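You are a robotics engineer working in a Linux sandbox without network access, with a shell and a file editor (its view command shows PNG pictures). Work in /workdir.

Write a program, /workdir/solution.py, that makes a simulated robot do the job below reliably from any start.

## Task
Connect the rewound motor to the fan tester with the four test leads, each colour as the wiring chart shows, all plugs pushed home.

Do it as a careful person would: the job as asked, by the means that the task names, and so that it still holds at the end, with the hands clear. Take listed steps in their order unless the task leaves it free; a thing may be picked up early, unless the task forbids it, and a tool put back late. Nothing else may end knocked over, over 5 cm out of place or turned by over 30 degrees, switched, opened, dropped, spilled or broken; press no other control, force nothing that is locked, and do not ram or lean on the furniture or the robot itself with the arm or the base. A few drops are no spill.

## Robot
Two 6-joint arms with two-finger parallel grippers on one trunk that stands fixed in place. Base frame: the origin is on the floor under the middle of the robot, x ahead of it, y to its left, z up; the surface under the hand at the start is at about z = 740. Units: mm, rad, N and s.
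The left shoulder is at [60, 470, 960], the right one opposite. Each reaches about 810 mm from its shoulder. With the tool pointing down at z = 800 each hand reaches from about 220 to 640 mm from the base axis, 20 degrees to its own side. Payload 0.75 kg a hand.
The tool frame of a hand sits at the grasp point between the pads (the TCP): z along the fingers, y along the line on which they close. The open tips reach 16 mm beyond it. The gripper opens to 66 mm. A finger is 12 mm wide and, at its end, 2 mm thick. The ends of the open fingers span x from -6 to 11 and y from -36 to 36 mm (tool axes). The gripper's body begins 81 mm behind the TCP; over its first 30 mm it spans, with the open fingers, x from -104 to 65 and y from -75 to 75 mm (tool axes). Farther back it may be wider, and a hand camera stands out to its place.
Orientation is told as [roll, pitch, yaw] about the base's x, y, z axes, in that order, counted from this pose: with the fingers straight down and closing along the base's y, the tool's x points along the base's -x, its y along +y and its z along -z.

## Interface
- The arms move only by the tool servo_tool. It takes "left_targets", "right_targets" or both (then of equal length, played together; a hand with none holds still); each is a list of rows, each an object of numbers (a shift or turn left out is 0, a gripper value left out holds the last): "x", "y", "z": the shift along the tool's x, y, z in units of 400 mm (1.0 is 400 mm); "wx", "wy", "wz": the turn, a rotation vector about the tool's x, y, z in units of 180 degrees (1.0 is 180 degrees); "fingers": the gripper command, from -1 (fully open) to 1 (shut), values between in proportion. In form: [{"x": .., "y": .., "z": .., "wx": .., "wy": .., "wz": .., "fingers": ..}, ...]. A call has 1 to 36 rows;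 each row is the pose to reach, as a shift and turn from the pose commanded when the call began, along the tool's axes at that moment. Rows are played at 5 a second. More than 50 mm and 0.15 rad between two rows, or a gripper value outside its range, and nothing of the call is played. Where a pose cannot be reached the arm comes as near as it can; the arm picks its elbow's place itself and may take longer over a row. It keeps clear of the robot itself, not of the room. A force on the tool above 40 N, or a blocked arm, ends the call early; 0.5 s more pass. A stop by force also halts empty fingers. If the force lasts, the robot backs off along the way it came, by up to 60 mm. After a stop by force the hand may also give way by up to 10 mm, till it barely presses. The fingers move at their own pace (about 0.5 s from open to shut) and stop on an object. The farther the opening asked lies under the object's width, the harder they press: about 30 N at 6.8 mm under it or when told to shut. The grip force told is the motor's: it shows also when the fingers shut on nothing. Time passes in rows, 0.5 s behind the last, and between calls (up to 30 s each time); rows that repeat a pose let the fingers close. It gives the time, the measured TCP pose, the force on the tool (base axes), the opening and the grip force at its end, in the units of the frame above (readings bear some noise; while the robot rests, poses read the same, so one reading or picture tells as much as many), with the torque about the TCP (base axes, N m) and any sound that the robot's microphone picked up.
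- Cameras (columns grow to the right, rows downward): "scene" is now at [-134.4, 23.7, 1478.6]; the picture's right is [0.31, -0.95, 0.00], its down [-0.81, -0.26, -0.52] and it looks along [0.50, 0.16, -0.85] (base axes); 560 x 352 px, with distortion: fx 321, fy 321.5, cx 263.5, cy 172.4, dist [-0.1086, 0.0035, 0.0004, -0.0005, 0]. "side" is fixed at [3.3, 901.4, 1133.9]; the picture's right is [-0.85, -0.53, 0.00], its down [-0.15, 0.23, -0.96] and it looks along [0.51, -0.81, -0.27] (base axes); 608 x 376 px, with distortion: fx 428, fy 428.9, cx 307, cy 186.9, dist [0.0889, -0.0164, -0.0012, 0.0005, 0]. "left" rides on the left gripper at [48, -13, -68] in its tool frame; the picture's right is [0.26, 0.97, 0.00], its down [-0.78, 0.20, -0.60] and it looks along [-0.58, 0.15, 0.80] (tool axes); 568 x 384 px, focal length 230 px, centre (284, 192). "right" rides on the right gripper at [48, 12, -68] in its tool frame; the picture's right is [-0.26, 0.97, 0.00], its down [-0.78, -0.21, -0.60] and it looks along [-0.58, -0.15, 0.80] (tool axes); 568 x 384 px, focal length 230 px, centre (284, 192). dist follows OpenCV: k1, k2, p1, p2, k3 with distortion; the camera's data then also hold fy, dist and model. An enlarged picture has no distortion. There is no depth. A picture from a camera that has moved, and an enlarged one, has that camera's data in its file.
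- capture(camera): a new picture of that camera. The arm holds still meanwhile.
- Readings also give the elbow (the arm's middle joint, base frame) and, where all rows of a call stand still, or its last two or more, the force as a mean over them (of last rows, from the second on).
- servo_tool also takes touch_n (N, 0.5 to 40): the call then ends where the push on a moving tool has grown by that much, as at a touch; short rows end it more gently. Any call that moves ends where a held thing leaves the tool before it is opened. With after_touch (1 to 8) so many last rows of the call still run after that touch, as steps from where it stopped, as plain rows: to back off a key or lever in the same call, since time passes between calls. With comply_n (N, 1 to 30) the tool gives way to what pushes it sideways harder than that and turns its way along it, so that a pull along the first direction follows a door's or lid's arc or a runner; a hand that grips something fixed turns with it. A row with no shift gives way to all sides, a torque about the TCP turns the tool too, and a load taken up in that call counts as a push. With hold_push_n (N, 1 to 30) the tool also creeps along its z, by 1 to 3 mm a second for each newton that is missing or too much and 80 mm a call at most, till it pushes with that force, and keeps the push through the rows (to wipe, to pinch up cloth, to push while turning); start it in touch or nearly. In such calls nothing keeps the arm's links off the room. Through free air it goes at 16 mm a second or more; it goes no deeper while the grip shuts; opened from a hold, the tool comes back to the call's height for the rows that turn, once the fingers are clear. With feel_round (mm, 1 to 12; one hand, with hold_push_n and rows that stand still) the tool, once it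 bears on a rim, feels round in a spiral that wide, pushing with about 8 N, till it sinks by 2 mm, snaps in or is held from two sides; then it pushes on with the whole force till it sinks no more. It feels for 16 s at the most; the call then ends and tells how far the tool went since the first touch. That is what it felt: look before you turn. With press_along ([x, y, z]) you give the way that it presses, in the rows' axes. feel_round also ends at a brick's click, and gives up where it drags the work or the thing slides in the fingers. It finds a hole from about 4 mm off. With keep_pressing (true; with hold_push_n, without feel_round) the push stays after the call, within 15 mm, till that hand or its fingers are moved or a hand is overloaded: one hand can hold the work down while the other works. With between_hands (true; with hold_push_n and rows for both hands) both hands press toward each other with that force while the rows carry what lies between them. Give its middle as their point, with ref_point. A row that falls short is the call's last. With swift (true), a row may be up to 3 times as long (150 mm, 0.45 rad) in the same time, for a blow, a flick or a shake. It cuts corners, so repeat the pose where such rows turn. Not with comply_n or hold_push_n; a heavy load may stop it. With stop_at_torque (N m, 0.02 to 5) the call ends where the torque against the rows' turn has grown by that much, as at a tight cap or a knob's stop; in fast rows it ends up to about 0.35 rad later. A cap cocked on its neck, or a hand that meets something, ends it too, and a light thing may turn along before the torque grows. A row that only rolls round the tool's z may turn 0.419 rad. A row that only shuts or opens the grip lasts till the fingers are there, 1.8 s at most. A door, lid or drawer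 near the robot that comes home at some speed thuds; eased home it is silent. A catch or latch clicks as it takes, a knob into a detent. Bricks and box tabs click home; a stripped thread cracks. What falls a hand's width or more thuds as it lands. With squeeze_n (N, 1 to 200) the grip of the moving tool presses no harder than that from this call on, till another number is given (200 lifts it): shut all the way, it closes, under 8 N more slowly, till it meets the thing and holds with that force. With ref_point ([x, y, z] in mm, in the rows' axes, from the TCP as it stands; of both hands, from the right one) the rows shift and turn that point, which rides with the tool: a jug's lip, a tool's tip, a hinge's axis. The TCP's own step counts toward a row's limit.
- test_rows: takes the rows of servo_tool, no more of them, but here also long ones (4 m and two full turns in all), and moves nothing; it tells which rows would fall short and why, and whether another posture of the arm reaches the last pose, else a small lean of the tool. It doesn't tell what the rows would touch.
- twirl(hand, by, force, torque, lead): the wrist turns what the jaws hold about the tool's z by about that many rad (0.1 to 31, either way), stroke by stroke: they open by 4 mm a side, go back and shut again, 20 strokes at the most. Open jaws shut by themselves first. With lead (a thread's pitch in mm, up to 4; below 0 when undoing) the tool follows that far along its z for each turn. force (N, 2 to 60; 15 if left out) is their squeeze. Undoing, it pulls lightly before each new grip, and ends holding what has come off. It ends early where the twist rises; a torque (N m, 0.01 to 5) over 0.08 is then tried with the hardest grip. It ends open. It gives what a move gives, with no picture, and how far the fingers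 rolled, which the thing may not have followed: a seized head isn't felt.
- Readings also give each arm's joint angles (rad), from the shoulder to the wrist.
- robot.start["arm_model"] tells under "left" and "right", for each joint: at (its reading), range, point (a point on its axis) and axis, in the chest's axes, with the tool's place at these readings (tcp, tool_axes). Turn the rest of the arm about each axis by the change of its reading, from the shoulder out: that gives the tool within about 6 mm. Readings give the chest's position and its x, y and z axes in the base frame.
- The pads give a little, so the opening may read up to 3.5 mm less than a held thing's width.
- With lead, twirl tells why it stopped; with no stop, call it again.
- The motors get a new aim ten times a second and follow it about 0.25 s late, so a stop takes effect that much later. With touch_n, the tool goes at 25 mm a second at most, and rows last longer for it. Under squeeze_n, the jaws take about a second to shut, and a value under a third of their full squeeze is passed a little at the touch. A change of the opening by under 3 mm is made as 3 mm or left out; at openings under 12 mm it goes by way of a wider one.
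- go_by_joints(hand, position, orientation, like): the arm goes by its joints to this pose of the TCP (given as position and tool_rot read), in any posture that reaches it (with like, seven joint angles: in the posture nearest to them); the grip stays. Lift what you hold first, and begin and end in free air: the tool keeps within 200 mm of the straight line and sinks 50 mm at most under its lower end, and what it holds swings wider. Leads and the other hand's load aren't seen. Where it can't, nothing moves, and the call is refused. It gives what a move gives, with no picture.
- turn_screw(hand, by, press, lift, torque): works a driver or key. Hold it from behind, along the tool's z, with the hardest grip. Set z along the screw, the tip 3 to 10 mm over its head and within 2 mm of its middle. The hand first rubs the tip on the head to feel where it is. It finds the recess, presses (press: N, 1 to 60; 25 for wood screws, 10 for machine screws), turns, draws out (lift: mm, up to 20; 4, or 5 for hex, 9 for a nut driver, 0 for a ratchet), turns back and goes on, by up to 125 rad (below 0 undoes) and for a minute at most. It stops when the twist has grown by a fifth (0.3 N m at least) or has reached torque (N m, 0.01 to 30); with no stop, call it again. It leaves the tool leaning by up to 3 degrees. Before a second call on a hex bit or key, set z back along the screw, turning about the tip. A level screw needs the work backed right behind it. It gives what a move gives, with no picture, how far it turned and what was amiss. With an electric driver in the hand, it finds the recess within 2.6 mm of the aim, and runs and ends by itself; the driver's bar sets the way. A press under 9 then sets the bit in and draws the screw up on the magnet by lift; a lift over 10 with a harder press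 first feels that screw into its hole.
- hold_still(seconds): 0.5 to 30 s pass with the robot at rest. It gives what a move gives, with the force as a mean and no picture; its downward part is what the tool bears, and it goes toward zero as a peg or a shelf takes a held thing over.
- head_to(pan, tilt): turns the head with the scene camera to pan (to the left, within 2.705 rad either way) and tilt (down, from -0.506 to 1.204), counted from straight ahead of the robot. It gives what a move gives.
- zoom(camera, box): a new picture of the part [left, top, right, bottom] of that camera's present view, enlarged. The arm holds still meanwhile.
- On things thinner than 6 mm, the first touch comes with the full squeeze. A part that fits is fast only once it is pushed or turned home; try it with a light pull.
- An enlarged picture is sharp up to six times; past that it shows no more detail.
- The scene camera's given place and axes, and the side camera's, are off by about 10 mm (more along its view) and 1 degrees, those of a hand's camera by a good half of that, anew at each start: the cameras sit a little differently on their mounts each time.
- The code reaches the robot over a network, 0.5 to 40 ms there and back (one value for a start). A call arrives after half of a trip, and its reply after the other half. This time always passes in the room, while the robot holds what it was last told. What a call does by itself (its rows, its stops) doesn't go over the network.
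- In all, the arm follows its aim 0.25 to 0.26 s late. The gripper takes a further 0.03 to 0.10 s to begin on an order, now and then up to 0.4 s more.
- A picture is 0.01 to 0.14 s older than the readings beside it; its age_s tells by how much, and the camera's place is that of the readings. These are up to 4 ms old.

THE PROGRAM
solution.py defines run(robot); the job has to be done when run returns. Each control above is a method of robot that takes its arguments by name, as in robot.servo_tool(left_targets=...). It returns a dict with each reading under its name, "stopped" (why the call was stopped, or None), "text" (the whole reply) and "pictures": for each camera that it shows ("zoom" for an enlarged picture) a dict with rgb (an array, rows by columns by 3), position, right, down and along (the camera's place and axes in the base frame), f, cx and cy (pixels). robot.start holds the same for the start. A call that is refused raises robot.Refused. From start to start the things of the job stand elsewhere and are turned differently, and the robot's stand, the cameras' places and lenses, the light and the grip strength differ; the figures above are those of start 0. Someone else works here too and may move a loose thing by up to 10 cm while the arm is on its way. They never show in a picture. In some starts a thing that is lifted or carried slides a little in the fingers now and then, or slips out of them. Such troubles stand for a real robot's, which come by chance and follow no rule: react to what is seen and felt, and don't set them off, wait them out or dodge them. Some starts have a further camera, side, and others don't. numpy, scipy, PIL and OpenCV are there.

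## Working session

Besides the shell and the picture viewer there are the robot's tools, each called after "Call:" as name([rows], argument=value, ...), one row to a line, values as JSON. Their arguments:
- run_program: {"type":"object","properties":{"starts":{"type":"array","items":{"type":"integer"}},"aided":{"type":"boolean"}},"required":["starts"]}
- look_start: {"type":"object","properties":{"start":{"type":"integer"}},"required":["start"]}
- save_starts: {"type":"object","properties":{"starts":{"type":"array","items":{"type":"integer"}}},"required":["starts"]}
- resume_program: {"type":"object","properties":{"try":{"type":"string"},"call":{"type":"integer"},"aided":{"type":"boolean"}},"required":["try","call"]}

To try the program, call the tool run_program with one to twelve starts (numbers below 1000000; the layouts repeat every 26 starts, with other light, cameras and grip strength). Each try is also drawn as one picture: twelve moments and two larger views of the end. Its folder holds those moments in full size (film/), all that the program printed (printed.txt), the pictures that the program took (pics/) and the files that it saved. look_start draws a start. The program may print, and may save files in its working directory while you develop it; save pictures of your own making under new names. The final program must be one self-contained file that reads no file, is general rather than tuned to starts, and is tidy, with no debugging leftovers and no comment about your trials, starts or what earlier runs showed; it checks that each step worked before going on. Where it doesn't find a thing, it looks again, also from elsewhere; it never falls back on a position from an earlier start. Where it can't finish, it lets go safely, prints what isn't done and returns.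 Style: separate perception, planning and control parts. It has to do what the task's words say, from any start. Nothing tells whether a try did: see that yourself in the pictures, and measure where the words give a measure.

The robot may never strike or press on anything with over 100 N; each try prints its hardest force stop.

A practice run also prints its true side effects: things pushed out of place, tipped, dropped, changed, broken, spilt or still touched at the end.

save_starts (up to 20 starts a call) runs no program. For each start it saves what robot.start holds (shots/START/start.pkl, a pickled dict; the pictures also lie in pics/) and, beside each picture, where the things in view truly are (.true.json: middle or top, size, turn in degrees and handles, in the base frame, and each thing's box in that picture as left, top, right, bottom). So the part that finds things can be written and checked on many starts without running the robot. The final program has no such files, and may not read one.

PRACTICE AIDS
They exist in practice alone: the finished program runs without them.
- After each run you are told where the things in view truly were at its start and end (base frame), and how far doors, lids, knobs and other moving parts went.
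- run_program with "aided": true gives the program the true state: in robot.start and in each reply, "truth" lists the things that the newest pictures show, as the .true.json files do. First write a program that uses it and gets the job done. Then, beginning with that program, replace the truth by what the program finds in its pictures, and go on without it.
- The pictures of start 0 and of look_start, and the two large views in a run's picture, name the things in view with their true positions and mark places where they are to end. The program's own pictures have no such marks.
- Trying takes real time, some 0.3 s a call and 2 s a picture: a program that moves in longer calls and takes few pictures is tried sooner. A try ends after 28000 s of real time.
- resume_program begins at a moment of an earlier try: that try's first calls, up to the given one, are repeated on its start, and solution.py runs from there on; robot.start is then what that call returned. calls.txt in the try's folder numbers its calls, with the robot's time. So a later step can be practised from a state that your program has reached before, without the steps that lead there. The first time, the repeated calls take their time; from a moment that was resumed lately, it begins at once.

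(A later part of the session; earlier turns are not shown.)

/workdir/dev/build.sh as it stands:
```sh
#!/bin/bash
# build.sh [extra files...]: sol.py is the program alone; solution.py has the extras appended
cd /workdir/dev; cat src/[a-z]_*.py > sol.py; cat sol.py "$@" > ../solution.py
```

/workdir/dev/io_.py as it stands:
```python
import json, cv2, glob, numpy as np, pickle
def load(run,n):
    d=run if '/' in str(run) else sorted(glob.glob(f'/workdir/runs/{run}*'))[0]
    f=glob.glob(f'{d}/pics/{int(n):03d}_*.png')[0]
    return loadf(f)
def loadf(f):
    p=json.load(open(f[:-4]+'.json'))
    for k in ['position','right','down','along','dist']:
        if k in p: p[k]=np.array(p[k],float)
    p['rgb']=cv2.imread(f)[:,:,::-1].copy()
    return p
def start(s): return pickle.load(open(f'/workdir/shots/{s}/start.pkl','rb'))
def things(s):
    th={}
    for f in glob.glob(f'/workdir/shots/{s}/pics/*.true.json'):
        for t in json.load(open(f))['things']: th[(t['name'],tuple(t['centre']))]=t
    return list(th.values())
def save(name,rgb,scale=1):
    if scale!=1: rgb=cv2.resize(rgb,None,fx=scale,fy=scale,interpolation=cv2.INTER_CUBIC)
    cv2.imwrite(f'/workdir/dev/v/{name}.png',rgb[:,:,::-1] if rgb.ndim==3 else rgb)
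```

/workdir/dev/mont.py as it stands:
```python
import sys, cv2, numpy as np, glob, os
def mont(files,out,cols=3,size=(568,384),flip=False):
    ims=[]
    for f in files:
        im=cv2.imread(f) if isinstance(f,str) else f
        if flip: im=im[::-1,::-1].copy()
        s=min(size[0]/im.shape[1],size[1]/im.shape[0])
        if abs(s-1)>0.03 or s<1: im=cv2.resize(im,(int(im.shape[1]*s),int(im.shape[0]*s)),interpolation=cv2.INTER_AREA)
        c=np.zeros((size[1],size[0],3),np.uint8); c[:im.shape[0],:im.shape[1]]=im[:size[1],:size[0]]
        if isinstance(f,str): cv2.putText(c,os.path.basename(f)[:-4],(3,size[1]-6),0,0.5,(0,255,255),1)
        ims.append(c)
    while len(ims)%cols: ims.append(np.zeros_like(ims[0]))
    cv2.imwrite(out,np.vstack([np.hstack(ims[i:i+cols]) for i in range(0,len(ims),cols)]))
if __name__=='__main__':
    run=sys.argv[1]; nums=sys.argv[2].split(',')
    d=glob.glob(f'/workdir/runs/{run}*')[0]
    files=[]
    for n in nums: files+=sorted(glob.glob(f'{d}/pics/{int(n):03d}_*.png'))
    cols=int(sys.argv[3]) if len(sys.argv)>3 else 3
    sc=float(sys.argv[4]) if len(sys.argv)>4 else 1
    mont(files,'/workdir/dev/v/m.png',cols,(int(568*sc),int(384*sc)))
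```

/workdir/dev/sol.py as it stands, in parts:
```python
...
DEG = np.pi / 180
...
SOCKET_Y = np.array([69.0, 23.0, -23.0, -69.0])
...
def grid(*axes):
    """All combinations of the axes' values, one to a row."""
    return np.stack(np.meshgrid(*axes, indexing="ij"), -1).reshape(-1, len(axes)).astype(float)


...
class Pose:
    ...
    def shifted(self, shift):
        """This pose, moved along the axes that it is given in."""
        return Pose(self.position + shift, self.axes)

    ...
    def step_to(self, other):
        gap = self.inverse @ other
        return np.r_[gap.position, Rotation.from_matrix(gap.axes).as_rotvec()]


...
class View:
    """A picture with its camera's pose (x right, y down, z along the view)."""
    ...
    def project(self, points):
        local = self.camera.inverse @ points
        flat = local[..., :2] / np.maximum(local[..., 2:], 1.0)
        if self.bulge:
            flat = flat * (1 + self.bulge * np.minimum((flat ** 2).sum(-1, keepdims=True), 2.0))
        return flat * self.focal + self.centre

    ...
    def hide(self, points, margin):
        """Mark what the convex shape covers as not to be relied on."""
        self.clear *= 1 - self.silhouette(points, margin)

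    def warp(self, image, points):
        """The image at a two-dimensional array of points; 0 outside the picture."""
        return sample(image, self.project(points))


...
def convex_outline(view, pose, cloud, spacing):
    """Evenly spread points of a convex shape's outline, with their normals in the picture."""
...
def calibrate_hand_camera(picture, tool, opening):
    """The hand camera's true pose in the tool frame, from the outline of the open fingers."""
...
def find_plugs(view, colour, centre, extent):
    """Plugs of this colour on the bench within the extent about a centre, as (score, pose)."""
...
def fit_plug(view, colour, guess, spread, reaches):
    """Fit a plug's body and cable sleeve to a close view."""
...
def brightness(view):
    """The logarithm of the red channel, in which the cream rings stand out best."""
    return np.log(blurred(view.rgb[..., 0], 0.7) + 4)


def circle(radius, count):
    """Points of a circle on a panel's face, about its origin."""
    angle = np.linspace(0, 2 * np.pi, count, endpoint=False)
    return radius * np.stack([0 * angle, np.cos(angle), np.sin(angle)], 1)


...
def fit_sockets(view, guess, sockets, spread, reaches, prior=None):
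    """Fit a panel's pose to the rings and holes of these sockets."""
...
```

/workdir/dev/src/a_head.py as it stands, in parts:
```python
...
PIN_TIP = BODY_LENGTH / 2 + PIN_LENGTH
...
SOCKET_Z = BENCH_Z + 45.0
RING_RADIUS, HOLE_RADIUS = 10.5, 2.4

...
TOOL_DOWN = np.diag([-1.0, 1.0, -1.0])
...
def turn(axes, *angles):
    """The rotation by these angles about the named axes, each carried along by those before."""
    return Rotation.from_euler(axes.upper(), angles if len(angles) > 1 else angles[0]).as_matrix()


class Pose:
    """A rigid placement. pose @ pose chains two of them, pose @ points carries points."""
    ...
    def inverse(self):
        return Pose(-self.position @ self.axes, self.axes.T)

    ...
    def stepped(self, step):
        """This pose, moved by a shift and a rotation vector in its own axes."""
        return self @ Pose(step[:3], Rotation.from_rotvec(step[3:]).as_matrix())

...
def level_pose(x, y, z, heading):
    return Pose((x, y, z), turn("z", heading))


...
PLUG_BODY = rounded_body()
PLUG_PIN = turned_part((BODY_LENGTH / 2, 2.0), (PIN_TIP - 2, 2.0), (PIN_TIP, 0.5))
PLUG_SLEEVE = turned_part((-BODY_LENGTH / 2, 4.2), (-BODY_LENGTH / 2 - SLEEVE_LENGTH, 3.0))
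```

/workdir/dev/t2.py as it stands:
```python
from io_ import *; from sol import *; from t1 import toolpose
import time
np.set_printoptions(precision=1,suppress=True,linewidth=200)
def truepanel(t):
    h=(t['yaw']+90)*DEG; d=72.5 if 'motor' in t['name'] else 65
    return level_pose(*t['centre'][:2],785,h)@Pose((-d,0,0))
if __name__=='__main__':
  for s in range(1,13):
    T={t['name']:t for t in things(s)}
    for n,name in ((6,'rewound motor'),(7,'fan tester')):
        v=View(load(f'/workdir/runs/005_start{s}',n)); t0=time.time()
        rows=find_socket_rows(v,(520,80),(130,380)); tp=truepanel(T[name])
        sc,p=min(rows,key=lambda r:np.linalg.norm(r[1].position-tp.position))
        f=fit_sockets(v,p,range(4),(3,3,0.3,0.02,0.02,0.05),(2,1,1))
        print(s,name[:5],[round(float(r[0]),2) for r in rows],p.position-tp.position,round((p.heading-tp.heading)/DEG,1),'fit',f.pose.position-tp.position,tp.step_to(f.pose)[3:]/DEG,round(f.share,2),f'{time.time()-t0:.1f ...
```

```bash
cd /workdir/dev; sed -i "s/        v=View(load(f'\/workdir\/runs\/005_start{s}',n)); t0=time.time()/        if name not in T: continue\n&/" t2.py; python3 t2.py | tail -17; cat > t3.py <<'EOF'
from io_ import *; from sol import *; from t2 import truepanel
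import sol
np.set_printoptions(precision=2,suppress=True,linewidth=200)
T={t['name']:t for t in things(0)}
ims=[]
for n,name,socks in ((13,'rewound motor',(0,1,2)),(22,'fan tester',(0,1,2,3))):
    v=View(load('002',n)); tp=truepanel(T[name])
    # coarse: hole centroids
    g=brightness(v)
    best=None
    for dy in np.arange(-24,25,4):
      for dz in np.arange(-24,25,4):
        f=fit_sockets(v,tp.shifted((0,dy,dz)),socks,(20,20,20,.1,.1,.1),(4,3,2,1))
        if best is None or f.count>best.count: best=f
    f=fit_sockets(v,best.pose,socks,(50,50,50,.3,.3,.3),(1,1,1))
    print(name,f.share,f.count,tp.step_to(f.pose)[:3],tp.step_to(f.pose)[3:]/DEG)
    for k in socks:
        rr=np.arange(0,13,0.1)
        prof=np.array([v.warp(np.log(v.rgb[...,0]+4),f.pose@(circle(r,60)+(0,SOCKET_Y[k],0))).mean() for r in rr])
        d=np.gradient(ndimage.gaussian_filter1d(prof,1))
        print(k,'hole',rr[d[:60].argmax()],'ring',rr[60+d[60:].argmin()],prof[::5][:9])
    P=grid((0,),np.arange(95,-95,-.125),np.arange(25,-15,-.125)).reshape(1520,320,3).transpose(1,0,2)
    ims.append(v.warp(v.rgb,f.pose@P))
save('a',np.vstack(ims).astype(np.uint8))
EOF
python3 t3.py
```

```text
3 fan t [0.99, 0.75] [0.4 4.  0. ] 0.0 fit [ 0.4  4.4 -0.1] [-0.6  0.3 -0.9] 0.68 1.0s
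4 fan t [0.99, 0.25] [-10.6   4.    0. ] 1.0 fit [-10.6   4.   -0. ] [-2.1  0.2 -0.9] 0.59 0.8s
5 rewou [0.99, 0.01] [-11.8 -12.3   0. ] 0.0 fit [-12.  -12.3  -0. ] [-2.6  0.7 -2.1] 0.69 1.2s
5 fan t [1.0, 0.99] [-9.2 -9.5  0. ] 1.0 fit [-8.9 -9.3 -0. ] [1.2 0.1 1.8] 0.74 0.9s
6 fan t [1.0, 0.5] [-0.1 14.6  0. ] 0.0 fit [ 0.4 14.9 -0. ] [0.2 0.1 0.1] 0.52 1.2s
7 rewou [0.99, 0.03] [3.5 9.  0. ] 0.0 fit [3.8 8.6 0. ] [0.2 1.6 0.2] 0.71 0.9s
7 fan t [0.99, 0.74] [2.3 9.4 0. ] 0.0 fit [ 3.1  9.9 -0. ] [ 0.1  0.7 -0.2] 0.77 0.9s
8 rewou [0.97, 0.5] [ 0.2 -9.2  0. ] 0.0 fit [-0.1 -9.2 -0. ] [-0.7  0.5 -0.8] 0.45 2.3s
8 fan t [0.97, 0.5] [-0.9 -2.7  0. ] 0.0 fit [-0.5 -3.  -0. ] [-2.   0.1 -2. ] 0.51 1.3s
9 rewou [0.99, 0.09] [-1.5  9.3  0. ] -1.0 fit [-1.4  8.7  0. ] [ 0.3  1.3 -0.3] 0.82 0.8s
9 fan t [0.99, 0.75] [-2.   9.7  0. ] -1.0 fit [-1.9 10.  -0.1] [1.4 0.6 0.6] 0.78 1.0s
10 rewou [0.99, 0.5] [-7.8  5.8  0. ] -1.0 fit [-7.2  6.3  0. ] [ 0.4  1.6 -0.6] 0.75 0.7s
10 fan t [0.99, 0.25] [-11.2   5.5   0. ] 0.0 fit [-10.6   5.3  -0. ] [ 0.6  1.  -0. ] 0.77 0.7s
11 rewou [0.97, 0.51] [12.3 17.9  0. ] 1.0 fit [13.  17.7  0. ] [2.8 0.9 3.1] 0.6 0.8s
11 fan t [1.0, 0.25] [14.  12.7  0. ] 0.0 fit [13.9 12.9  0. ] [-0.   0.2 -0.1] 0.39 0.9s
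12 rewou [0.97, 0.25] [-12.3  -6.    0. ] 1.0 fit [-12.2  -6.4   0. ] [-0.1  0.8  0.5] 0.38 1.0s
12 fan t [0.96, 0.75] [ -9.  -12.7   0. ] 1.0 fit [ -9.2 -12.5   0. ] [-0.4  0.2  0.3] 0.36 0.9s
rewound motor 0.9019607843137255 184 [5.64 6.5  7.2 ] [0.12 2.23 3.94]
0 hole 2.1 ring 10.5 [3.85 3.86 3.85 3.81 4.17 4.83 5.11 5.22 5.22]
1 hole 2.1 ring 10.600000000000001 [4.04 4.05 4.03 3.98 4.25 4.89 5.15 5.27 5.27]
2 hole 2.1 ring 10.600000000000001 [3.73 3.72 3.72 3.7  4.15 4.92 5.2  5.32 5.32]
fan tester 0.8639705882352942 235 [-0.16 -5.31 -0.48] [-1.5   2.11  1.73]
0 hole 2.1 ring 10.5 [2.95 3.   3.03 3.01 3.61 4.5  4.83 4.98 4.98]
1 hole 2.1 ring 10.5 [3.38 3.4  3.38 3.33 3.75 4.52 4.86 5.   5.  ]
2 hole 2.1 ring 10.5 [3.3  3.36 3.35 3.3  3.76 4.58 4.88 5.02 5.02]
3 hole 2.1 ring 10.600000000000001 [3.52 3.5  3.45 3.41 3.81 4.6  4.9  5.04 5.04]
```

View /workdir/dev/v/a.png

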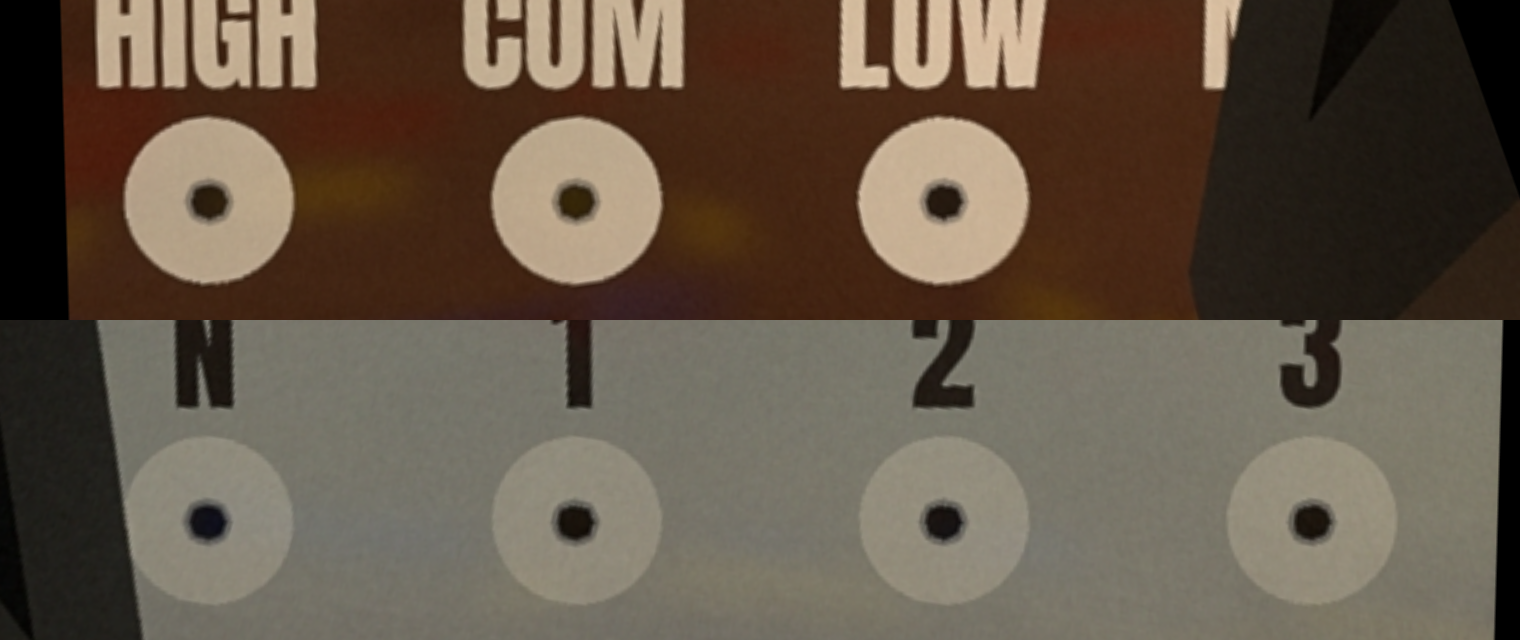

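```bash
cd /workdir/dev; python3 -c "
from io_ import *
d=start(0)
import pprint
print([k for k in d])
for side in ('left','right'):
    m=d['arm_model'][side]
    print(type(m), m.keys() if isinstance(m,dict) else '')
    pprint.pprint(m,width=200,compact=True)
for s in range(20): d=start(s); print(s,d['chest position'],d['left_position'],d['right_position'],d['pictures']['scene']['position'],d['head pan, tilt'],list(d['pictures']))
" | cut -c1-220; cat ../runs/006_start0/printed.txt | cut -c1-200 | head -60
```

```text
['stopped', 'text', 'clock', 'left_position', 'left_tool_rot', 'left_contact_force', 'left_wrist_torque', 'left_grip_width', 'left_grip_force', 'left_joint angles', 'left_elbow', 'right_position', 'right_tool_rot', 'righ
<class 'dict'> dict_keys(['at', 'range', 'point', 'axis', 'slides', 'tcp', 'tool_axes'])
{'at': [0.68557, 0.04049, 0.0, 1.41791, 0.00279, 1.69908, 0.68295],
 'axis': [[0.0, 0.0, -1.0], [0.6331, 0.7741, 0.0], [0.0, 0.0, 0.0], [0.6331, 0.7741, 0.0], [-0.7692, 0.6291, -0.1122], [0.6333, 0.7739, -0.0028], [0.014, -0.0078, 0.9999]],
 'point': [[60.0, 470.0, -48.0], [60.0, 470.0, 0.0], [60.0, 470.0, 0.0], [115.5, 424.6, 297.3], [269.3, 298.8, 319.8], [346.2, 235.9, 331.0], [344.8, 236.7, 226.3]],
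 'range': [[-3.05433, 3.05433], [-1.81514, 1.22173], [0.0, 0.0], [0.03491, 3.10669], [-3.05433, 3.05433], [-1.8326, 2.19911], [-3.05433, 3.05433]],
 'slides': [False, False, False, False, False, False, False],
 'tcp': [343.5, 237.5, 131.3],
 'tool_axes': [[-0.9999, 0.0021, 0.0132], [0.0022, 1.0, 0.0078], [-0.0132, 0.0078, -0.9999]]}
<class 'dict'> dict_keys(['at', 'range', 'point', 'axis', 'slides', 'tcp', 'tool_axes'])
{'at': [1.08682, 0.48066, 0.0, 0.94213, 0.0, 1.73556, 1.08298],
 'axis': [[0.0, 0.0, 1.0], [-0.8852, 0.4653, 0.0], [0.0, 0.0, 0.0], [-0.8852, 0.4653, 0.0], [0.4602, 0.8755, 0.1474], [-0.8852, 0.4653, 0.0], [-0.0078, -0.015, -0.9999]],
 'point': [[60.0, -470.0, -48.1], [60.0, -470.0, 0.0], [60.0, -470.0, 0.0], [149.1, -300.5, 238.5], [241.1, -125.4, 268.0], [287.2, -37.8, 282.7], [286.3, -39.4, 178.0]],
 'range': [[-3.05433, 3.05433], [-1.81514, 1.22173], [0.0, 0.0], [0.03491, 3.10669], [-3.05433, 3.05433], [-1.8326, 2.19911], [-3.05433, 3.05433]],
 'slides': [False, False, False, False, False, False, False],
 'tcp': [285.7, -40.8, 83.0],
 'tool_axes': [[-1.0, -0.0031, 0.0071], [-0.0032, 0.9999, -0.0149], [-0.007, -0.015, -0.9999]]}
0 [-0.0, 0.0, 960.0] [343.4, 237.5, 1091.3] [285.7, -40.8, 1043.0] [-134.4   23.7 1478.6] [0.314, 1.019] ['scene', 'right', 'left', 'side']
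1 [-0.0, -0.1, 960.2] [310.3, 169.0, 1075.9] [338.2, -97.9, 1043.3] [-125.8  -11.3 1484.6] [-0.138, 0.942] ['scene', 'right', 'left', 'side']
2 [0.0, 0.2, 960.0] [297.3, 191.6, 1102.8] [342.6, -82.7, 1043.2] [-116.8   -4.1 1495.7] [-0.045, 0.815] ['scene', 'right', 'left', 'side']
3 [-0.1, -0.1, 960.1] [364.8, 203.0, 1044.0] [264.3, -117.2, 1080.6] [-133.    18.7 1478.5] [0.248, 1.019] ['scene', 'right', 'left', 'side']
4 [0.0, -0.0, 960.0] [294.7, 195.4, 1133.7] [282.7, -53.8, 1042.8] [-119.9   26.8 1496.9] [0.298, 0.801] ['scene', 'right', 'left', 'side']
5 [0.1, 0.0, 960.1] [323.3, 143.1, 1043.7] [300.9, -185.7, 1131.9] [-119.   -11.  1493.2] [-0.124, 0.843] ['scene', 'right', 'left', 'side']
6 [-0.0, 0.2, 960.0] [266.8, 112.1, 1092.2] [269.7, -102.7, 1092.7] [-113.5   -8.3 1501.5] [-0.089, 0.75] ['scene', 'right', 'left', 'side']
7 [0.1, -0.0, 960.0] [342.1, 87.0, 1042.8] [298.2, -190.2, 1104.2] [-129.5  -12.1 1480.7] [-0.154, 0.991] ['scene', 'right', 'left', 'side']
8 [-0.1, -0.1, 959.9] [281.7, 215.0, 1138.9] [277.7, -77.4, 1076.9] [-128.8   30.8 1486.3] [0.375, 0.918] ['scene', 'right', 'left', 'side']
9 [-0.0, 0.1, 960.1] [328.9, 129.4, 1043.4] [263.6, -117.1, 1090.0] [-127.8    4.  1481.6] [0.051, 0.981] ['scene', 'right', 'left', 'side']
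10 [-0.1, -0.1, 960.0] [360.8, 211.0, 1044.3] [286.0, -33.2, 1042.8] [-128.3   26.8 1486. ] [0.328, 0.927] ['scene', 'right', 'left', 'side']
11 [-0.1, 0.1, 960.0] [303.8, 181.0, 1117.6] [343.0, -82.3, 1043.3] [-117.4  -16.1 1496.9] [-0.178, 0.803] ['scene', 'right', 'left', 'side']
12 [-0.0, 0.1, 960.2] [311.1, 168.2, 1044.6] [275.1, -86.3, 1103.1] [-117.6   -8.7 1495. ] [-0.098, 0.822] ['scene', 'right', 'left', 'side']
13 [0.0, 0.2, 960.1] [300.2, 185.5, 1088.6] [264.9, -114.9, 1067.5] [-125.9  -15.3 1485.3] [-0.185, 0.934] ['scene', 'right', 'left', 'side']
14 [-0.1, -0.1, 960.1] [334.2, 251.2, 1083.4] [284.8, -42.9, 1042.9] [-123.9    3.3 1486.1] [0.04, 0.925] ['scene', 'right', 'left', 'side']
15 [0.2, 0.1, 959.9] [267.9, 107.4, 1103.8] [273.8, -92.1, 1068.7] [-136.8   32.1 1479.4] [0.429, 1.009] ['scene', 'right', 'left', 'side']
16 [-0.0, 0.2, 960.0] [309.9, 170.3, 1097.3] [284.0, -50.0, 1043.0] [-1.2590e+02  1.0000e+00  1.4837e+03] [0.014, 0.955] ['scene', 'right', 'left', 'side']
17 [0.1, 0.2, 960.0] [302.8, 183.3, 1120.8] [283.3, -53.4, 1043.3] [-129.1   18.9 1482.6] [0.239, 0.967] ['scene', 'right', 'left', 'side']
18 [-0.0, -0.1, 960.0] [365.3, 201.7, 1044.4] [338.4, -97.5, 1043.2] [-1.265e+02  1.000e+00  1.483e+03] [0.012, 0.963] ['scene', 'right', 'left', 'side']
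19 [0.0, -0.2, 959.8] [342.7, 239.3, 1044.8] [288.0, -19.5, 1042.3] [-134.5   25.8 1479.2] [0.342, 1.012] ['scene', 'right', 'left', 'side']
right go [ 330 -300 1050] [0. 0. 0.] -> [ 334.  -299.7 1048.3] [0.005, 0.007, -0.003] F [7.1, 3.6, 3.0] w 66.0 None [] t 1.9
left go [460 250 820] [ 0.  -0.4  0.1] -> [461.5 246.7 824.3] [-0.007, -0.434, 0.089] F [0.1, -0.9, 3.2] w 66.0 None [] t 4.1
[461.1, 247.4, 821.5] [ 625.  414. 1922. -559.  536. 1152.]
[461.1, 247.7, 820.7] [ 625.  415. 1923. -559.  534. 1152.]
[461.0, 248.3, 819.9] [ 623.  417. 1923. -560.  534. 1152.]
[[ 230.5  287.3  386.7   92.9   81.1    0.1]
 [-381.8   90.9  252.8  -41.2  182.5    0. ]
 [-106.   368.8  129.1   -0.    -0.1   -0. ]
 [   0.4   -0.6   -0.6    0.2   -0.9   -0. ]
 [   0.     0.8    0.8    0.5    0.4    0. ]
 [   0.9    0.3    0.3   -0.9    0.    -1. ]]
3 [ 0.  0.  0. -7.  0. 19.]
6 [ 4.  0.  6. -9.  2. 26.]
9 [11.  0. 11. -9.  4. 30.]
12 [12.  2. 14. -7.  4. 33.]
15 [12.  5. 16.  8.  7. 23.]
18 [14.  7. 20.  8.  9. 31.]
21 [19. 11. 23.  8. 11. 40.]
24 [21. 12. 28.  8. 12. 44.]
21 [21. 14. 28. 15. 16. 35.]
18 [19. 14. 27. 10. 11. 28.]
15 [18. 14. 27.  8. 11. 30.]
12 [16. 14. 23. -4.  9. 37.]
9 [14. 14. 18.  0.  9. 30.]
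6 [11. 14. 18. -4.  7. 24.]
3 [ 7. 14. 14. -4.  7. 19.]
0 [ 4. 14.  6.  0.  7.  9.]
-3 [  0.  12.   6. -11.   2.   9.]
-6 [  0.   9.   6. -23.  -7.  21.]
-9 [ -7.   5.   4. -18.  -9.   2.]
-12 [ -9.   4.   2. -25. -16.   9.]
-15 [-14.   2.  -5. -18. -16.  -5.]
-18 [-14.  -3.  -5. -26. -16.   0.]
-21 [-21. -12.  -8. -26. -26.  -5.]
-24 [-23. -12. -10. -23. -26. -18.]
-21 [-23. -12. -12. -26. -26. -12.]
-18 [-19. -12. -12. -28. -23.  -9.]
-15 [-17. -12. -12. -23. -23.  -9.]
-12 [-14. -12. -12. -25. -16.   3.]
-9 [-12. -12. -10. -14. -16.   2.]
-6 [ -9. -12.  -8. -14. -10.   3.]
-3 [ -7. -12.  -5.  -9.  -5.   5.]
0 [ -3. -10.   2. -11.  -5.  12.]
rest [ -3. -10.   4. -11.  -5.  14.]
pulse 10 [  5.   0.   7. -14.   0.  26.]
pulse -10 [  2.   0.   4. -21.   0.  26.]
pulse 15 [ 2.  5. 11. -9.  4. 19.]
pulse -15 [  0.   0.   2. -12.  -2.  12.]
pulse 20 [ 0. 14.  7.  0.  5.  3.]
pulse -20 [ -2.  -2.  -7. -12.   0.  12.]
pulse 30 [ 2. 12. 11. -2.  5. 10.]
pulse -30 [  0. -14.   2. -12.  -5.  19.]
Traceback (most recent call last):
  File "solution.py", line 76, in run
    r=robot.servo_tool(left_targets=[row(M@np.ones(6)*a/1000) for a in seq]); print(name,(Q(r)-q0)*1000,r['left_position'])
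```

```bash
cd /workdir/dev; sed -i 's/RING_RADIUS, HOLE_RADIUS = 10.5, 2.4/RING_RADIUS, HOLE_RADIUS = 10.55, 2.15/' src/a_head.py
cat > src/m_arm.py <<'EOF'

# =================================================================================================
# Control: cameras and arms
# =================================================================================================

def enlarged_picture(robot, name, present, points, magnification):
    """One enlarged picture that covers the points, put together from as many zooms as it takes."""
    pixels = np.clip(present.project(points), 0, present.size)
    low, high = pixels.min(0), pixels.max(0)
    tile = np.ceil(present.size / magnification)
    counts = np.maximum(np.ceil((high - low - tile) / (0.9 * tile)), 0).astype(int) + 1
    starts = [((a + b - t) / 2 + (np.arange(n) - (n - 1) / 2) * 0.9 * t).clip(0, size - t)
              for a, b, t, n, size in zip(low, high, tile, counts, present.size)]
    zooms = [robot.zoom(camera=name, box=[int(v) for v in np.r_[corner, corner + tile]])["pictures"]["zoom"]
             for corner in grid(*starts)]
    return zooms[0] if len(zooms) == 1 else stitched(zooms)


def stitched(zooms):
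    """Zooms taken from one camera pose, laid on one canvas."""
    focal, size = zooms[0]["f"], np.array(zooms[0]["rgb"].shape[1::-1])
    scales = [focal / zoom["f"] for zoom in zooms]
    corners = np.array([(-zoom["cx"] * scale, -zoom["cy"] * scale) for zoom, scale in zip(zooms, scales)])
    origin = corners.min(0)
    width, height = (corners + np.outer(scales, size) - origin).max(0).astype(int)
    canvas = np.zeros((height, width, 3), np.uint8)
    for zoom, scale, corner in zip(zooms, scales, corners):
        placing = np.c_[np.eye(2) * scale, corner - origin + (scale - 1) / 2]
        cv2.warpAffine(zoom["rgb"], placing, (width, height), canvas, borderMode=cv2.BORDER_TRANSPARENT)
    return dict(zooms[0], rgb=canvas, cx=-origin[0], cy=-origin[1])


class Arm:
    """One arm with its gripper and camera. Every move is counted from the measured pose."""

    def __init__(self, robot, side):
        self.robot, self.side = robot, side
        self.mount = self.lens = None
        self.read(robot.start)

    def read(self, reply):
        axes = Rotation.from_euler("xyz", reply[f"{self.side}_tool_rot"]).as_matrix() @ TOOL_DOWN
        self.pose = Pose(reply[f"{self.side}_position"], axes)
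        self.opening = reply[f"{self.side}_grip_width"]
        self.force = np.array(reply[f"{self.side}_contact_force"], float)
        return reply

    def calibrate(self):
        """Find where the hand's camera truly sits. The fingers have to be open."""
        self.lens = self.read(self.robot.capture(camera=self.side))["pictures"][self.side]
        self.stated_mount = self.pose.inverse @ View(self.lens).camera
        self.mount, share = calibrate_hand_camera(self.lens, self.pose, self.opening)
        return share

    def look(self, points=None, magnification=1.0):
        """A view from the hand's camera: all of it, or enlarged about the points."""
        if points is None:
            picture = self.robot.capture(camera=self.side)["pictures"][self.side]
        else:
            present = View(self.lens, self.pose @ self.mount)
            picture = enlarged_picture(self.robot, self.side, present, points, magnification)
        self.pose = View(picture).camera @ self.stated_mount.inverse
        return View(picture, self.pose @ self.mount, self.pose, self.opening)

    def play(self, poses, opening=None, **options):
        """Play up to 36 poses as rows. Returns why the call was stopped, or None."""
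        rows = []
        for pose in poses:
            step = self.pose.step_to(pose) / np.repeat((400, np.pi), 3)
            rows.append(dict(zip(("x", "y", "z", "wx", "wy", "wz"), step.tolist())))
            if opening is not None:
                rows[-1]["fingers"] = float(np.clip(1 - opening / 33, -1, 1))
        return self.read(self.robot.servo_tool(**{f"{self.side}_targets": rows}, **options))["stopped"]

    def move(self, goal, stride=30.0, opening=None, **options):
        """Go straight to a near pose, in rows no longer than the stride."""
        step = self.pose.step_to(goal)
        count = int(max(np.linalg.norm(step[:3]) / stride, np.linalg.norm(step[3:]) / 0.12)) + 1
        count = min(count, 36)
        return self.play([self.pose.stepped(step * (k + 1) / count) for k in range(count)], opening, **options)

    def settle(self, goal, tolerance=1.0, tries=6):
        """Go to a near pose, and nudge the soft joints on till the readings agree with it."""
        for _ in range(tries):
            step = self.pose.step_to(goal)
            if np.linalg.norm(step[:3]) < tolerance and np.linalg.norm(step[3:]) < 0.02:
                return True
            if self.move(goal, 15.0):
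                break
        return False

    def grip(self, opening):
        self.play([self.pose] * 4, opening)
EOF
cat > p1.py <<'EOF'

np.set_printoptions(precision=1,suppress=True,linewidth=220)
import pickle
def attitude(yaw,tilt,roll=0): return turn("zxy",yaw,roll,-tilt)@TOOL_DOWN
def travel(arm,goal,opening=None):
    for _ in range(2):
        step=arm.pose.step_to(goal)
        arm.move(goal,40,opening)
def things(r):
    t=r['truth']; return t['things'] if isinstance(t,dict) else t
def truepanel(t):
    h=(t['yaw']+90)*DEG; d=72.5 if 'motor' in t['name'] else 65
    return level_pose(*t['centre'][:2],785,h)@Pose((-d,0,0))
def box(c,r): return c+grid(*[(-r,r)]*3)
def fmt(s): return f"{s[:3]} {s[3:]/DEG}"
N=[0]
def dbg(view,name,clouds):
    im=view.rgb.astype(np.uint8).copy()
    for pts in clouds:
        for p in view.project(pts): cv2.circle(im,(int(round(p[0]*16)),int(round(p[1]*16))),8,(0,255,0),-1,shift=4)
    N[0]+=1; cv2.imwrite(f"d{N[0]:02d}_{name}.png",im[:,:,::-1])
def plugpts(view,pose): return [pose@convex_outline(view,pose,c,2.0)[0] for c in (PLUG_BODY,PLUG_PIN,PLUG_SLEEVE)]
def ringpts(pose): return [pose@(circle(r,n)+(0,y,0)) for y in SOCKET_Y for r,n in ((RING_RADIUS,24),(HOLE_RADIUS,8))]
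def pick(arm,colour,plug,tilt):
    grasp=Pose((-3,0,0))@Pose((0,0,0),attitude(0,tilt))@Pose((0,0,-9.5))
    for back in (70,25):
        goal=plug@grasp@Pose((0,0,-back))
        travel(arm,goal,28); arm.settle(goal,2.5,2)
        if back==70:
            v=arm.look(box(plug.position,45),2.0)
            sc,g=min(find_plugs(v,colour,plug.position[:2],(60,60)),key=lambda p:np.linalg.norm(p[1].position-plug.position))
            print('coarse',round(sc,2),g.position)
            f=fit_plug(v,colour,g,(10,10,8,.05,.05,.2),(4,2,1,1))
        else:
            v=arm.look(box(plug.position,20),3.0)
            f=fit_plug(v,colour,plug,(5,5,4,.05,.05,.05),(4,2,1,1))
        print('fit',back,f.pose.position,Rotation.from_matrix(f.pose.axes).as_euler('ZXY')/DEG,round(f.share,2),f.count)
        dbg(v,'plug',plugpts(v,f.pose)); seen=f.pose; plug=level_pose(*f.pose.position,f.pose.heading)
    goal=plug@grasp
    arm.settle(goal.shifted((0,0,15)),1.5,3)
    print(arm.move(goal.shifted((0,0,-4)),4,touch_n=3),arm.pose.position-goal.position,arm.force)
    v=arm.look(box(plug.position,15),3.5)
    f=fit_plug(v,colour,seen,(3,3,3,.04,.04,.04),(3,2,1,1)); dbg(v,'low',plugpts(v,f.pose))
    held=arm.pose.inverse@f.pose
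    print('low',fmt(grasp.inverse.step_to(held)),round(f.share,2),f.count)
    arm.grip(0); print('width',arm.opening)
    arm.move(arm.pose.shifted((0,0,70)),20)
    pitch=np.arctan2(held.axes[2,0],-held.axes[0,0])
    held=Pose(held.position*(1,0,1),attitude(0,pitch).T)
    v=arm.look(box(arm.pose@held.position,15),3.5)
    f=fit_plug(v,colour,arm.pose@held,(2,.3,2,.005,.03,.005),(3,2,1,1)); dbg(v,'held',plugpts(v,f.pose))
    held=arm.pose.inverse@f.pose
    print('held',fmt(grasp.inverse.step_to(held)),round(f.share,2),f.count)
    return held
def hide_plug(v,pose):
    for c in (PLUG_BODY,PLUG_PIN,PLUG_SLEEVE): v.hide(pose@c,0.5)
def line_up(arm,colour,held,panel,k,roll=0):
    true=panel
    def at(panel,gap,up=0): return panel@Pose((-PIN_TIP-gap,SOCKET_Y[k],up),turn('x',roll))@held.inverse
    travel(arm,at(panel,45,60))
    v=arm.look(panel@grid((0,),(-90,90),(-25,25)),2.0); hide_plug(v,arm.pose@held)
    best=None
    for dy in np.arange(-16,17,4):
        for dz in np.arange(-16,17,4):
            f=fit_sockets(v,panel.shifted((0,dy,dz)),range(4),(20,20,20,.1,.1,.1),(4,2))
            if best is None or f.count>best.count: best=f
    f=fit_sockets(v,best.pose,range(4),(20,20,20,.1,.1,.1),(2,1,1),panel); panel=f.pose; dbg(v,'high',ringpts(panel))
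    print('high',fmt(true.step_to(panel)),round(f.share,2),f.count)
    for gap in (14,5):
        arm.settle(at(panel,gap),1.0,5)
        v=arm.look(box(arm.pose@held@(12,0,0),12),3.5)
        f=fit_plug(v,colour,arm.pose@held,(2,.3,2,.005,.03,.005),(2,1,1)); new=arm.pose.inverse@f.pose
        print('held again',fmt(held.step_to(new)),round(f.share,2),f.count); held=new
        hide_plug(v,f.pose)
        g=fit_sockets(v,panel,[k],(3,3,3,.003,.003,.003),(5,3,2,1,1)); dbg(v,'near',ringpts(g.pose)+plugpts(v,f.pose))
        print('near',fmt(panel.step_to(g.pose)),round(g.share,2),g.count); panel=g.pose
        print('tip',panel.inverse@(arm.pose@held@(PIN_TIP,0,0))-(0,SOCKET_Y[k],0))
    return panel,held,at
def run(robot):
    L,R=Arm(robot,'left'),Arm(robot,'right')
    for a,s in ((L,1),(R,-1)):
        travel(a,Pose((360,s*400,950),TOOL_DOWN)); print(a.calibrate())
        travel(a,Pose((320,s*540,1000),TOOL_DOWN))
    robot.head_to(pan=0.08,tilt=0.8)
    r=robot.capture(camera='scene'); T=things(r); base=View(r['pictures']['scene'])
    v=View(enlarged_picture(robot,'scene',base,grid((200,660),(-400,560),(745,)),3.0)); dbg(v,'survey',[])
    for arm,colour,name,k,roll,sg in ((L,'black','rewound motor',1,0,1),(R,'black','fan tester',3,20*DEG,-1)):
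        t=max([t for t in T if t['name']==colour+' test plug'],key=lambda t:sg*t['centre'][1])
        sc,plug=min(find_plugs(v,colour,t['centre'][:2],(60,60)),key=lambda p:np.linalg.norm(p[1].position-t['centre']))
        print('true plug',t['centre'])
        held=pick(arm,colour,plug,25*DEG)
        true=truepanel([t for t in T if t['name']==name][0])
        panel,held,at=line_up(arm,colour,held,true,k,roll)
        def tip(): return panel.inverse@(arm.pose@held@(PIN_TIP,0,0))-(0,SOCKET_Y[k],0)
        arm.settle(at(panel,5),0.7,5); print('tip',tip(),arm.force)
        for i in range(10):
            st=arm.move(arm.pose.shifted(true.axes[:,0]*4),2)
            vv=arm.look(box(arm.pose@held@(12,0,0),12),3.5)
            print(i,'tip',tip(),arm.force,st)
            if arm.force[0]<-28 or st: break
        r=robot.capture(camera='scene'); print([(t['name'],t['centre']) for t in things(r) if colour in t['name'] or t['name']==name])
        arm.move(arm.pose.shifted(-true.axes[:,0]*5),3); print('relaxed',tip(),arm.force)
        arm.grip(26); print('open',tip(),arm.force)
        arm.move(arm.pose@Pose((0,0,-60)))
        arm.look(box(true@(-10,SOCKET_Y[k],0),30),3)
        travel(arm,Pose((320,sg*540,1000),TOOL_DOWN))
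        enlarged_picture(robot,'scene',base,box(true.position,5),6.0)
        r=robot.capture(camera='scene'); print([(t['name'],t['centre']) for t in things(r) if colour in t['name'] or t['name']==name])
EOF
./build.sh p1.py
```

```text
(no output)
```

Call:
run_program(starts=[3], aided=true)

```text
start 3: the program crashed; ended at 3 s after 3 calls; force stops 0; side effects: none; picture: runs/007_start3/film.png
truly, at the start (base frame, mm): yellow test lead middle [371.0, 111.0, 743.0]; yellow test plug middle [388.0, 383.0, 746.0], turned -9.0 degrees; yellow test plug middle [345.0, -158.0, 746.0], turned -178.0 degrees; black test lead middle [468.0, 157.0, 743.0]; black test plug middle [428.0, 415.0, 746.0], turned 126.0 degrees; black test plug middle [509.0, -99.0, 746.0], turned -35.0 degrees; red test lead middle [382.0, 8.0, 743.0]; red test plug middle [356.0, 277.0, 746.0], turned -100.0 degrees; red test plug middle [415.0, -260.0, 746.0], turned -32.0 degrees; blue test lead middle [476.0, 91.0, 743.0]; blue test plug middle [503.0, 350.0, 746.0], turned -77.0 degrees; blue test plug middle [456.0, -167.0, 746.0], turned -121.0 degrees; rewound motor middle [596.0, 171.0, 805.0], turned -83.0 degrees; fan tester middle [624.0, -74.0, 815.0], turned -98.0 degrees
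truly, at the end (base frame, mm): yellow test lead middle [371.0, 111.0, 743.0]; yellow test plug middle [388.0, 383.0, 746.0], turned -9.0 degrees; yellow test plug middle [345.0, -158.0, 746.0], turned -178.0 degrees; black test lead middle [468.0, 157.0, 743.0]; black test plug middle [428.0, 415.0, 746.0], turned 126.0 degrees; black test plug middle [509.0, -99.0, 746.0], turned -35.0 degrees; red test lead middle [382.0, 8.0, 743.0]; red test plug middle [356.0, 277.0, 746.0], turned -100.0 degrees; red test plug middle [415.0, -260.0, 746.0], turned -32.0 degrees; blue test lead middle [476.0, 91.0, 743.0]; blue test plug middle [503.0, 350.0, 746.0], turned -77.0 degrees; blue test plug middle [456.0, -167.0, 746.0], turned -121.0 degrees; rewound motor middle [596.0, 171.0, 805.0], turned -83.0 degrees
Traceback (most recent call last):
  File "solution.py", line 657, in run
    travel(a,Pose((360,s*400,950),TOOL_DOWN)); print(a.calibrate())
                                                     ~~~~~~~~~~~^^
  File "solution.py", line 532, in calibrate
    self.lens = self.read(self.robot.capture(camera=self.side))["pictures"][self.side]
                ~~~~~~~~~^^^^^^^^^^^^^^^^^^^^^^^^^^^^^^^^^^^^^^
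  File "solution.py", line 524, in read
    axes = Rotation.from_euler("xyz", reply[f"{self.side}_tool_rot"]).as_matrix() @ TOOL_DOWN
                                      ~~~~~^^^^^^^^^^^^^^^^^^^^^^^^^
KeyError: 'left_tool_rot'
```

```bash
cd /workdir/dev; python3 - <<'EOF'
s=open('src/m_arm.py').read()
s=s.replace('''        self.mount = self.lens = None
        self.read(robot.start)
''','''        self.read(robot.start)
        self.lens = robot.start["pictures"][side]
        self.mount = self.stated_mount = self.pose.inverse @ View(self.lens).camera
''')
s=s.replace('''        self.lens = self.read(self.robot.capture(camera=self.side))["pictures"][self.side]
        self.stated_mount = self.pose.inverse @ View(self.lens).camera
        self.mount, share = calibrate_hand_camera(self.lens, self.pose, self.opening)
''','''        picture = self.robot.capture(camera=self.side)["pictures"][self.side]
        self.pose = View(picture).camera @ self.stated_mount.inverse
        self.mount, share = calibrate_hand_camera(picture, self.pose, self.opening)
''')
open('src/m_arm.py','w').write(s)
EOF
./build.sh p1.py
```

```text
(no output)
```

Call:
run_program(starts=[3], aided=true)

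```text
start 3: the program crashed; ended at 24 s after 36 calls; force stops 0; side effects: tl black lead a is still touched; picture: runs/008_start3/film.png
truly, at the start (base frame, mm): yellow test lead middle [371.0, 111.0, 743.0]; yellow test plug middle [388.0, 383.0, 746.0], turned -9.0 degrees; yellow test plug middle [345.0, -158.0, 746.0], turned -178.0 degrees; black test lead middle [468.0, 157.0, 743.0]; black test plug middle [428.0, 415.0, 746.0], turned 126.0 degrees; black test plug middle [509.0, -99.0, 746.0], turned -35.0 degrees; red test lead middle [382.0, 8.0, 743.0]; red test plug middle [356.0, 277.0, 746.0], turned -100.0 degrees; red test plug middle [415.0, -260.0, 746.0], turned -32.0 degrees; blue test lead middle [476.0, 91.0, 743.0]; blue test plug middle [503.0, 350.0, 746.0], turned -77.0 degrees; blue test plug middle [456.0, -167.0, 746.0], turned -121.0 degrees; rewound motor middle [596.0, 171.0, 805.0], turned -83.0 degrees; fan tester middle [624.0, -74.0, 815.0], turned -98.0 degrees
truly, at the end (base frame, mm): yellow test lead middle [371.0, 111.0, 743.0]; yellow test plug middle [388.0, 383.0, 746.0], turned -9.0 degrees; yellow test plug middle [345.0, -158.0, 746.0], turned -178.0 degrees; black test lead middle [467.0, 164.0, 762.0]; black test plug middle [420.0, 415.0, 813.0], turned 161.0 degrees; black test plug middle [508.0, -91.0, 746.0], turned 64.0 degrees; red test lead middle [382.0, 8.0, 743.0]; red test plug middle [356.0, 277.0, 746.0], turned -100.0 degrees; red test plug middle [415.0, -260.0, 746.0], turned -32.0 degrees; blue test lead middle [476.0, 91.0, 743.0]; blue test plug middle [503.0, 350.0, 746.0], turned -92.0 degrees; blue test plug middle [456.0, -167.0, 746.0], turned -143.0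 degrees; knurled thumb screw middle [342.0, -572.0, 757.0], turned -90.0 degrees; knurled thumb screw middle [388.0, -572.0, 757.0], turned -90.0 degrees; cabin fan rotor middle [387.0, -424.0, 754.0], turned -50.0 degrees; rewound motor middle [596.0, 171.0, 805.0], turned -83.0 degrees
0.9852941176470589
0.9264705882352942
true plug [428.0, 415.0, 746.0]
coarse 1.06 [419.  404.  746.5]
fit 70 [414.8 412.5 731.9] [102.5   2.1   0.9] 0.7 98
fit 25 [414.8 417.7 734.8] [104.5   0.5   0.2] 0.56 71
stopped in row 3 (left hand): the force on the tool changed by as much as was asked; the commanded pose now lies on the row's line, as far along as the tool got [-3.   1.6  9.8] [ 0.2  0.4 -2. ]
low [-1.3 -3.3 -6.7] [ 0.6  0.  -1.6] 0.58 76
width 12.0
held [-3.7  0.6 -5. ] [ 0.   1.2 -0. ] 0.62 40
Traceback (most recent call last):
  File "solution.py", line 668, in run
    true=truepanel([t for t in T if t['name']==name][0])
                   ~~~~~~~~~~~~~~~~~~~~~~~~~~~~~~~~~^^^
IndexError: list index out of range
```

```bash
cd /workdir/dev; cat > dm.py <<'EOF'
import sys,glob
from mont import mont
d=sorted(glob.glob(f'/workdir/runs/{sys.argv[1]}*'))[0]
fs=sorted(glob.glob(d+'/d[0-9]*_*.png'))
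if len(sys.argv)>2 and sys.argv[2]!='all':
    sel=sys.argv[2].split(','); fs=[f for f in fs if any(s in f.split('/')[-1] for s in sel)]
cols=int(sys.argv[3]) if len(sys.argv)>3 else 3
sc=float(sys.argv[4]) if len(sys.argv)>4 else 1
mont(fs,'/workdir/dev/v/m.png',cols,(int(568*sc),int(384*sc)))
EOF
python3 dm.py 008; cat ../runs/008_start3/calls.txt | tr '\n' ';'
```

```text
1 1.8 s servo_tool;2 2.6 s servo_tool;3 2.6 s capture;4 4.0 s servo_tool;5 4.7 s servo_tool;6 7.1 s servo_tool;7 7.8 s servo_tool;8 7.8 s capture;9 9.2 s servo_tool;10 9.9 s servo_tool;11 11.1 s head_to;12 11.1 s capture;13 11.1 s zoom;14 11.2 s zoom;15 11.2 s zoom;16 11.2 s zoom;17 11.3 s zoom;18 11.3 s zoom;19 15.0 s servo_tool;20 15.8 s servo_tool;21 15.8 s zoom;22 15.8 s zoom;23 16.9 s servo_tool;24 17.6 s servo_tool;25 17.6 s zoom;26 17.6 s zoom;27 18.7 s servo_tool;28 19.4 s servo_tool;29 20.1 s servo_tool;30 21.3 s servo_tool;31 21.3 s zoom;32 21.3 s zoom;33 22.9 s servo_tool;34 24.2 s servo_tool;35 24.3 s zoom;36 24.3 s zoom;
```

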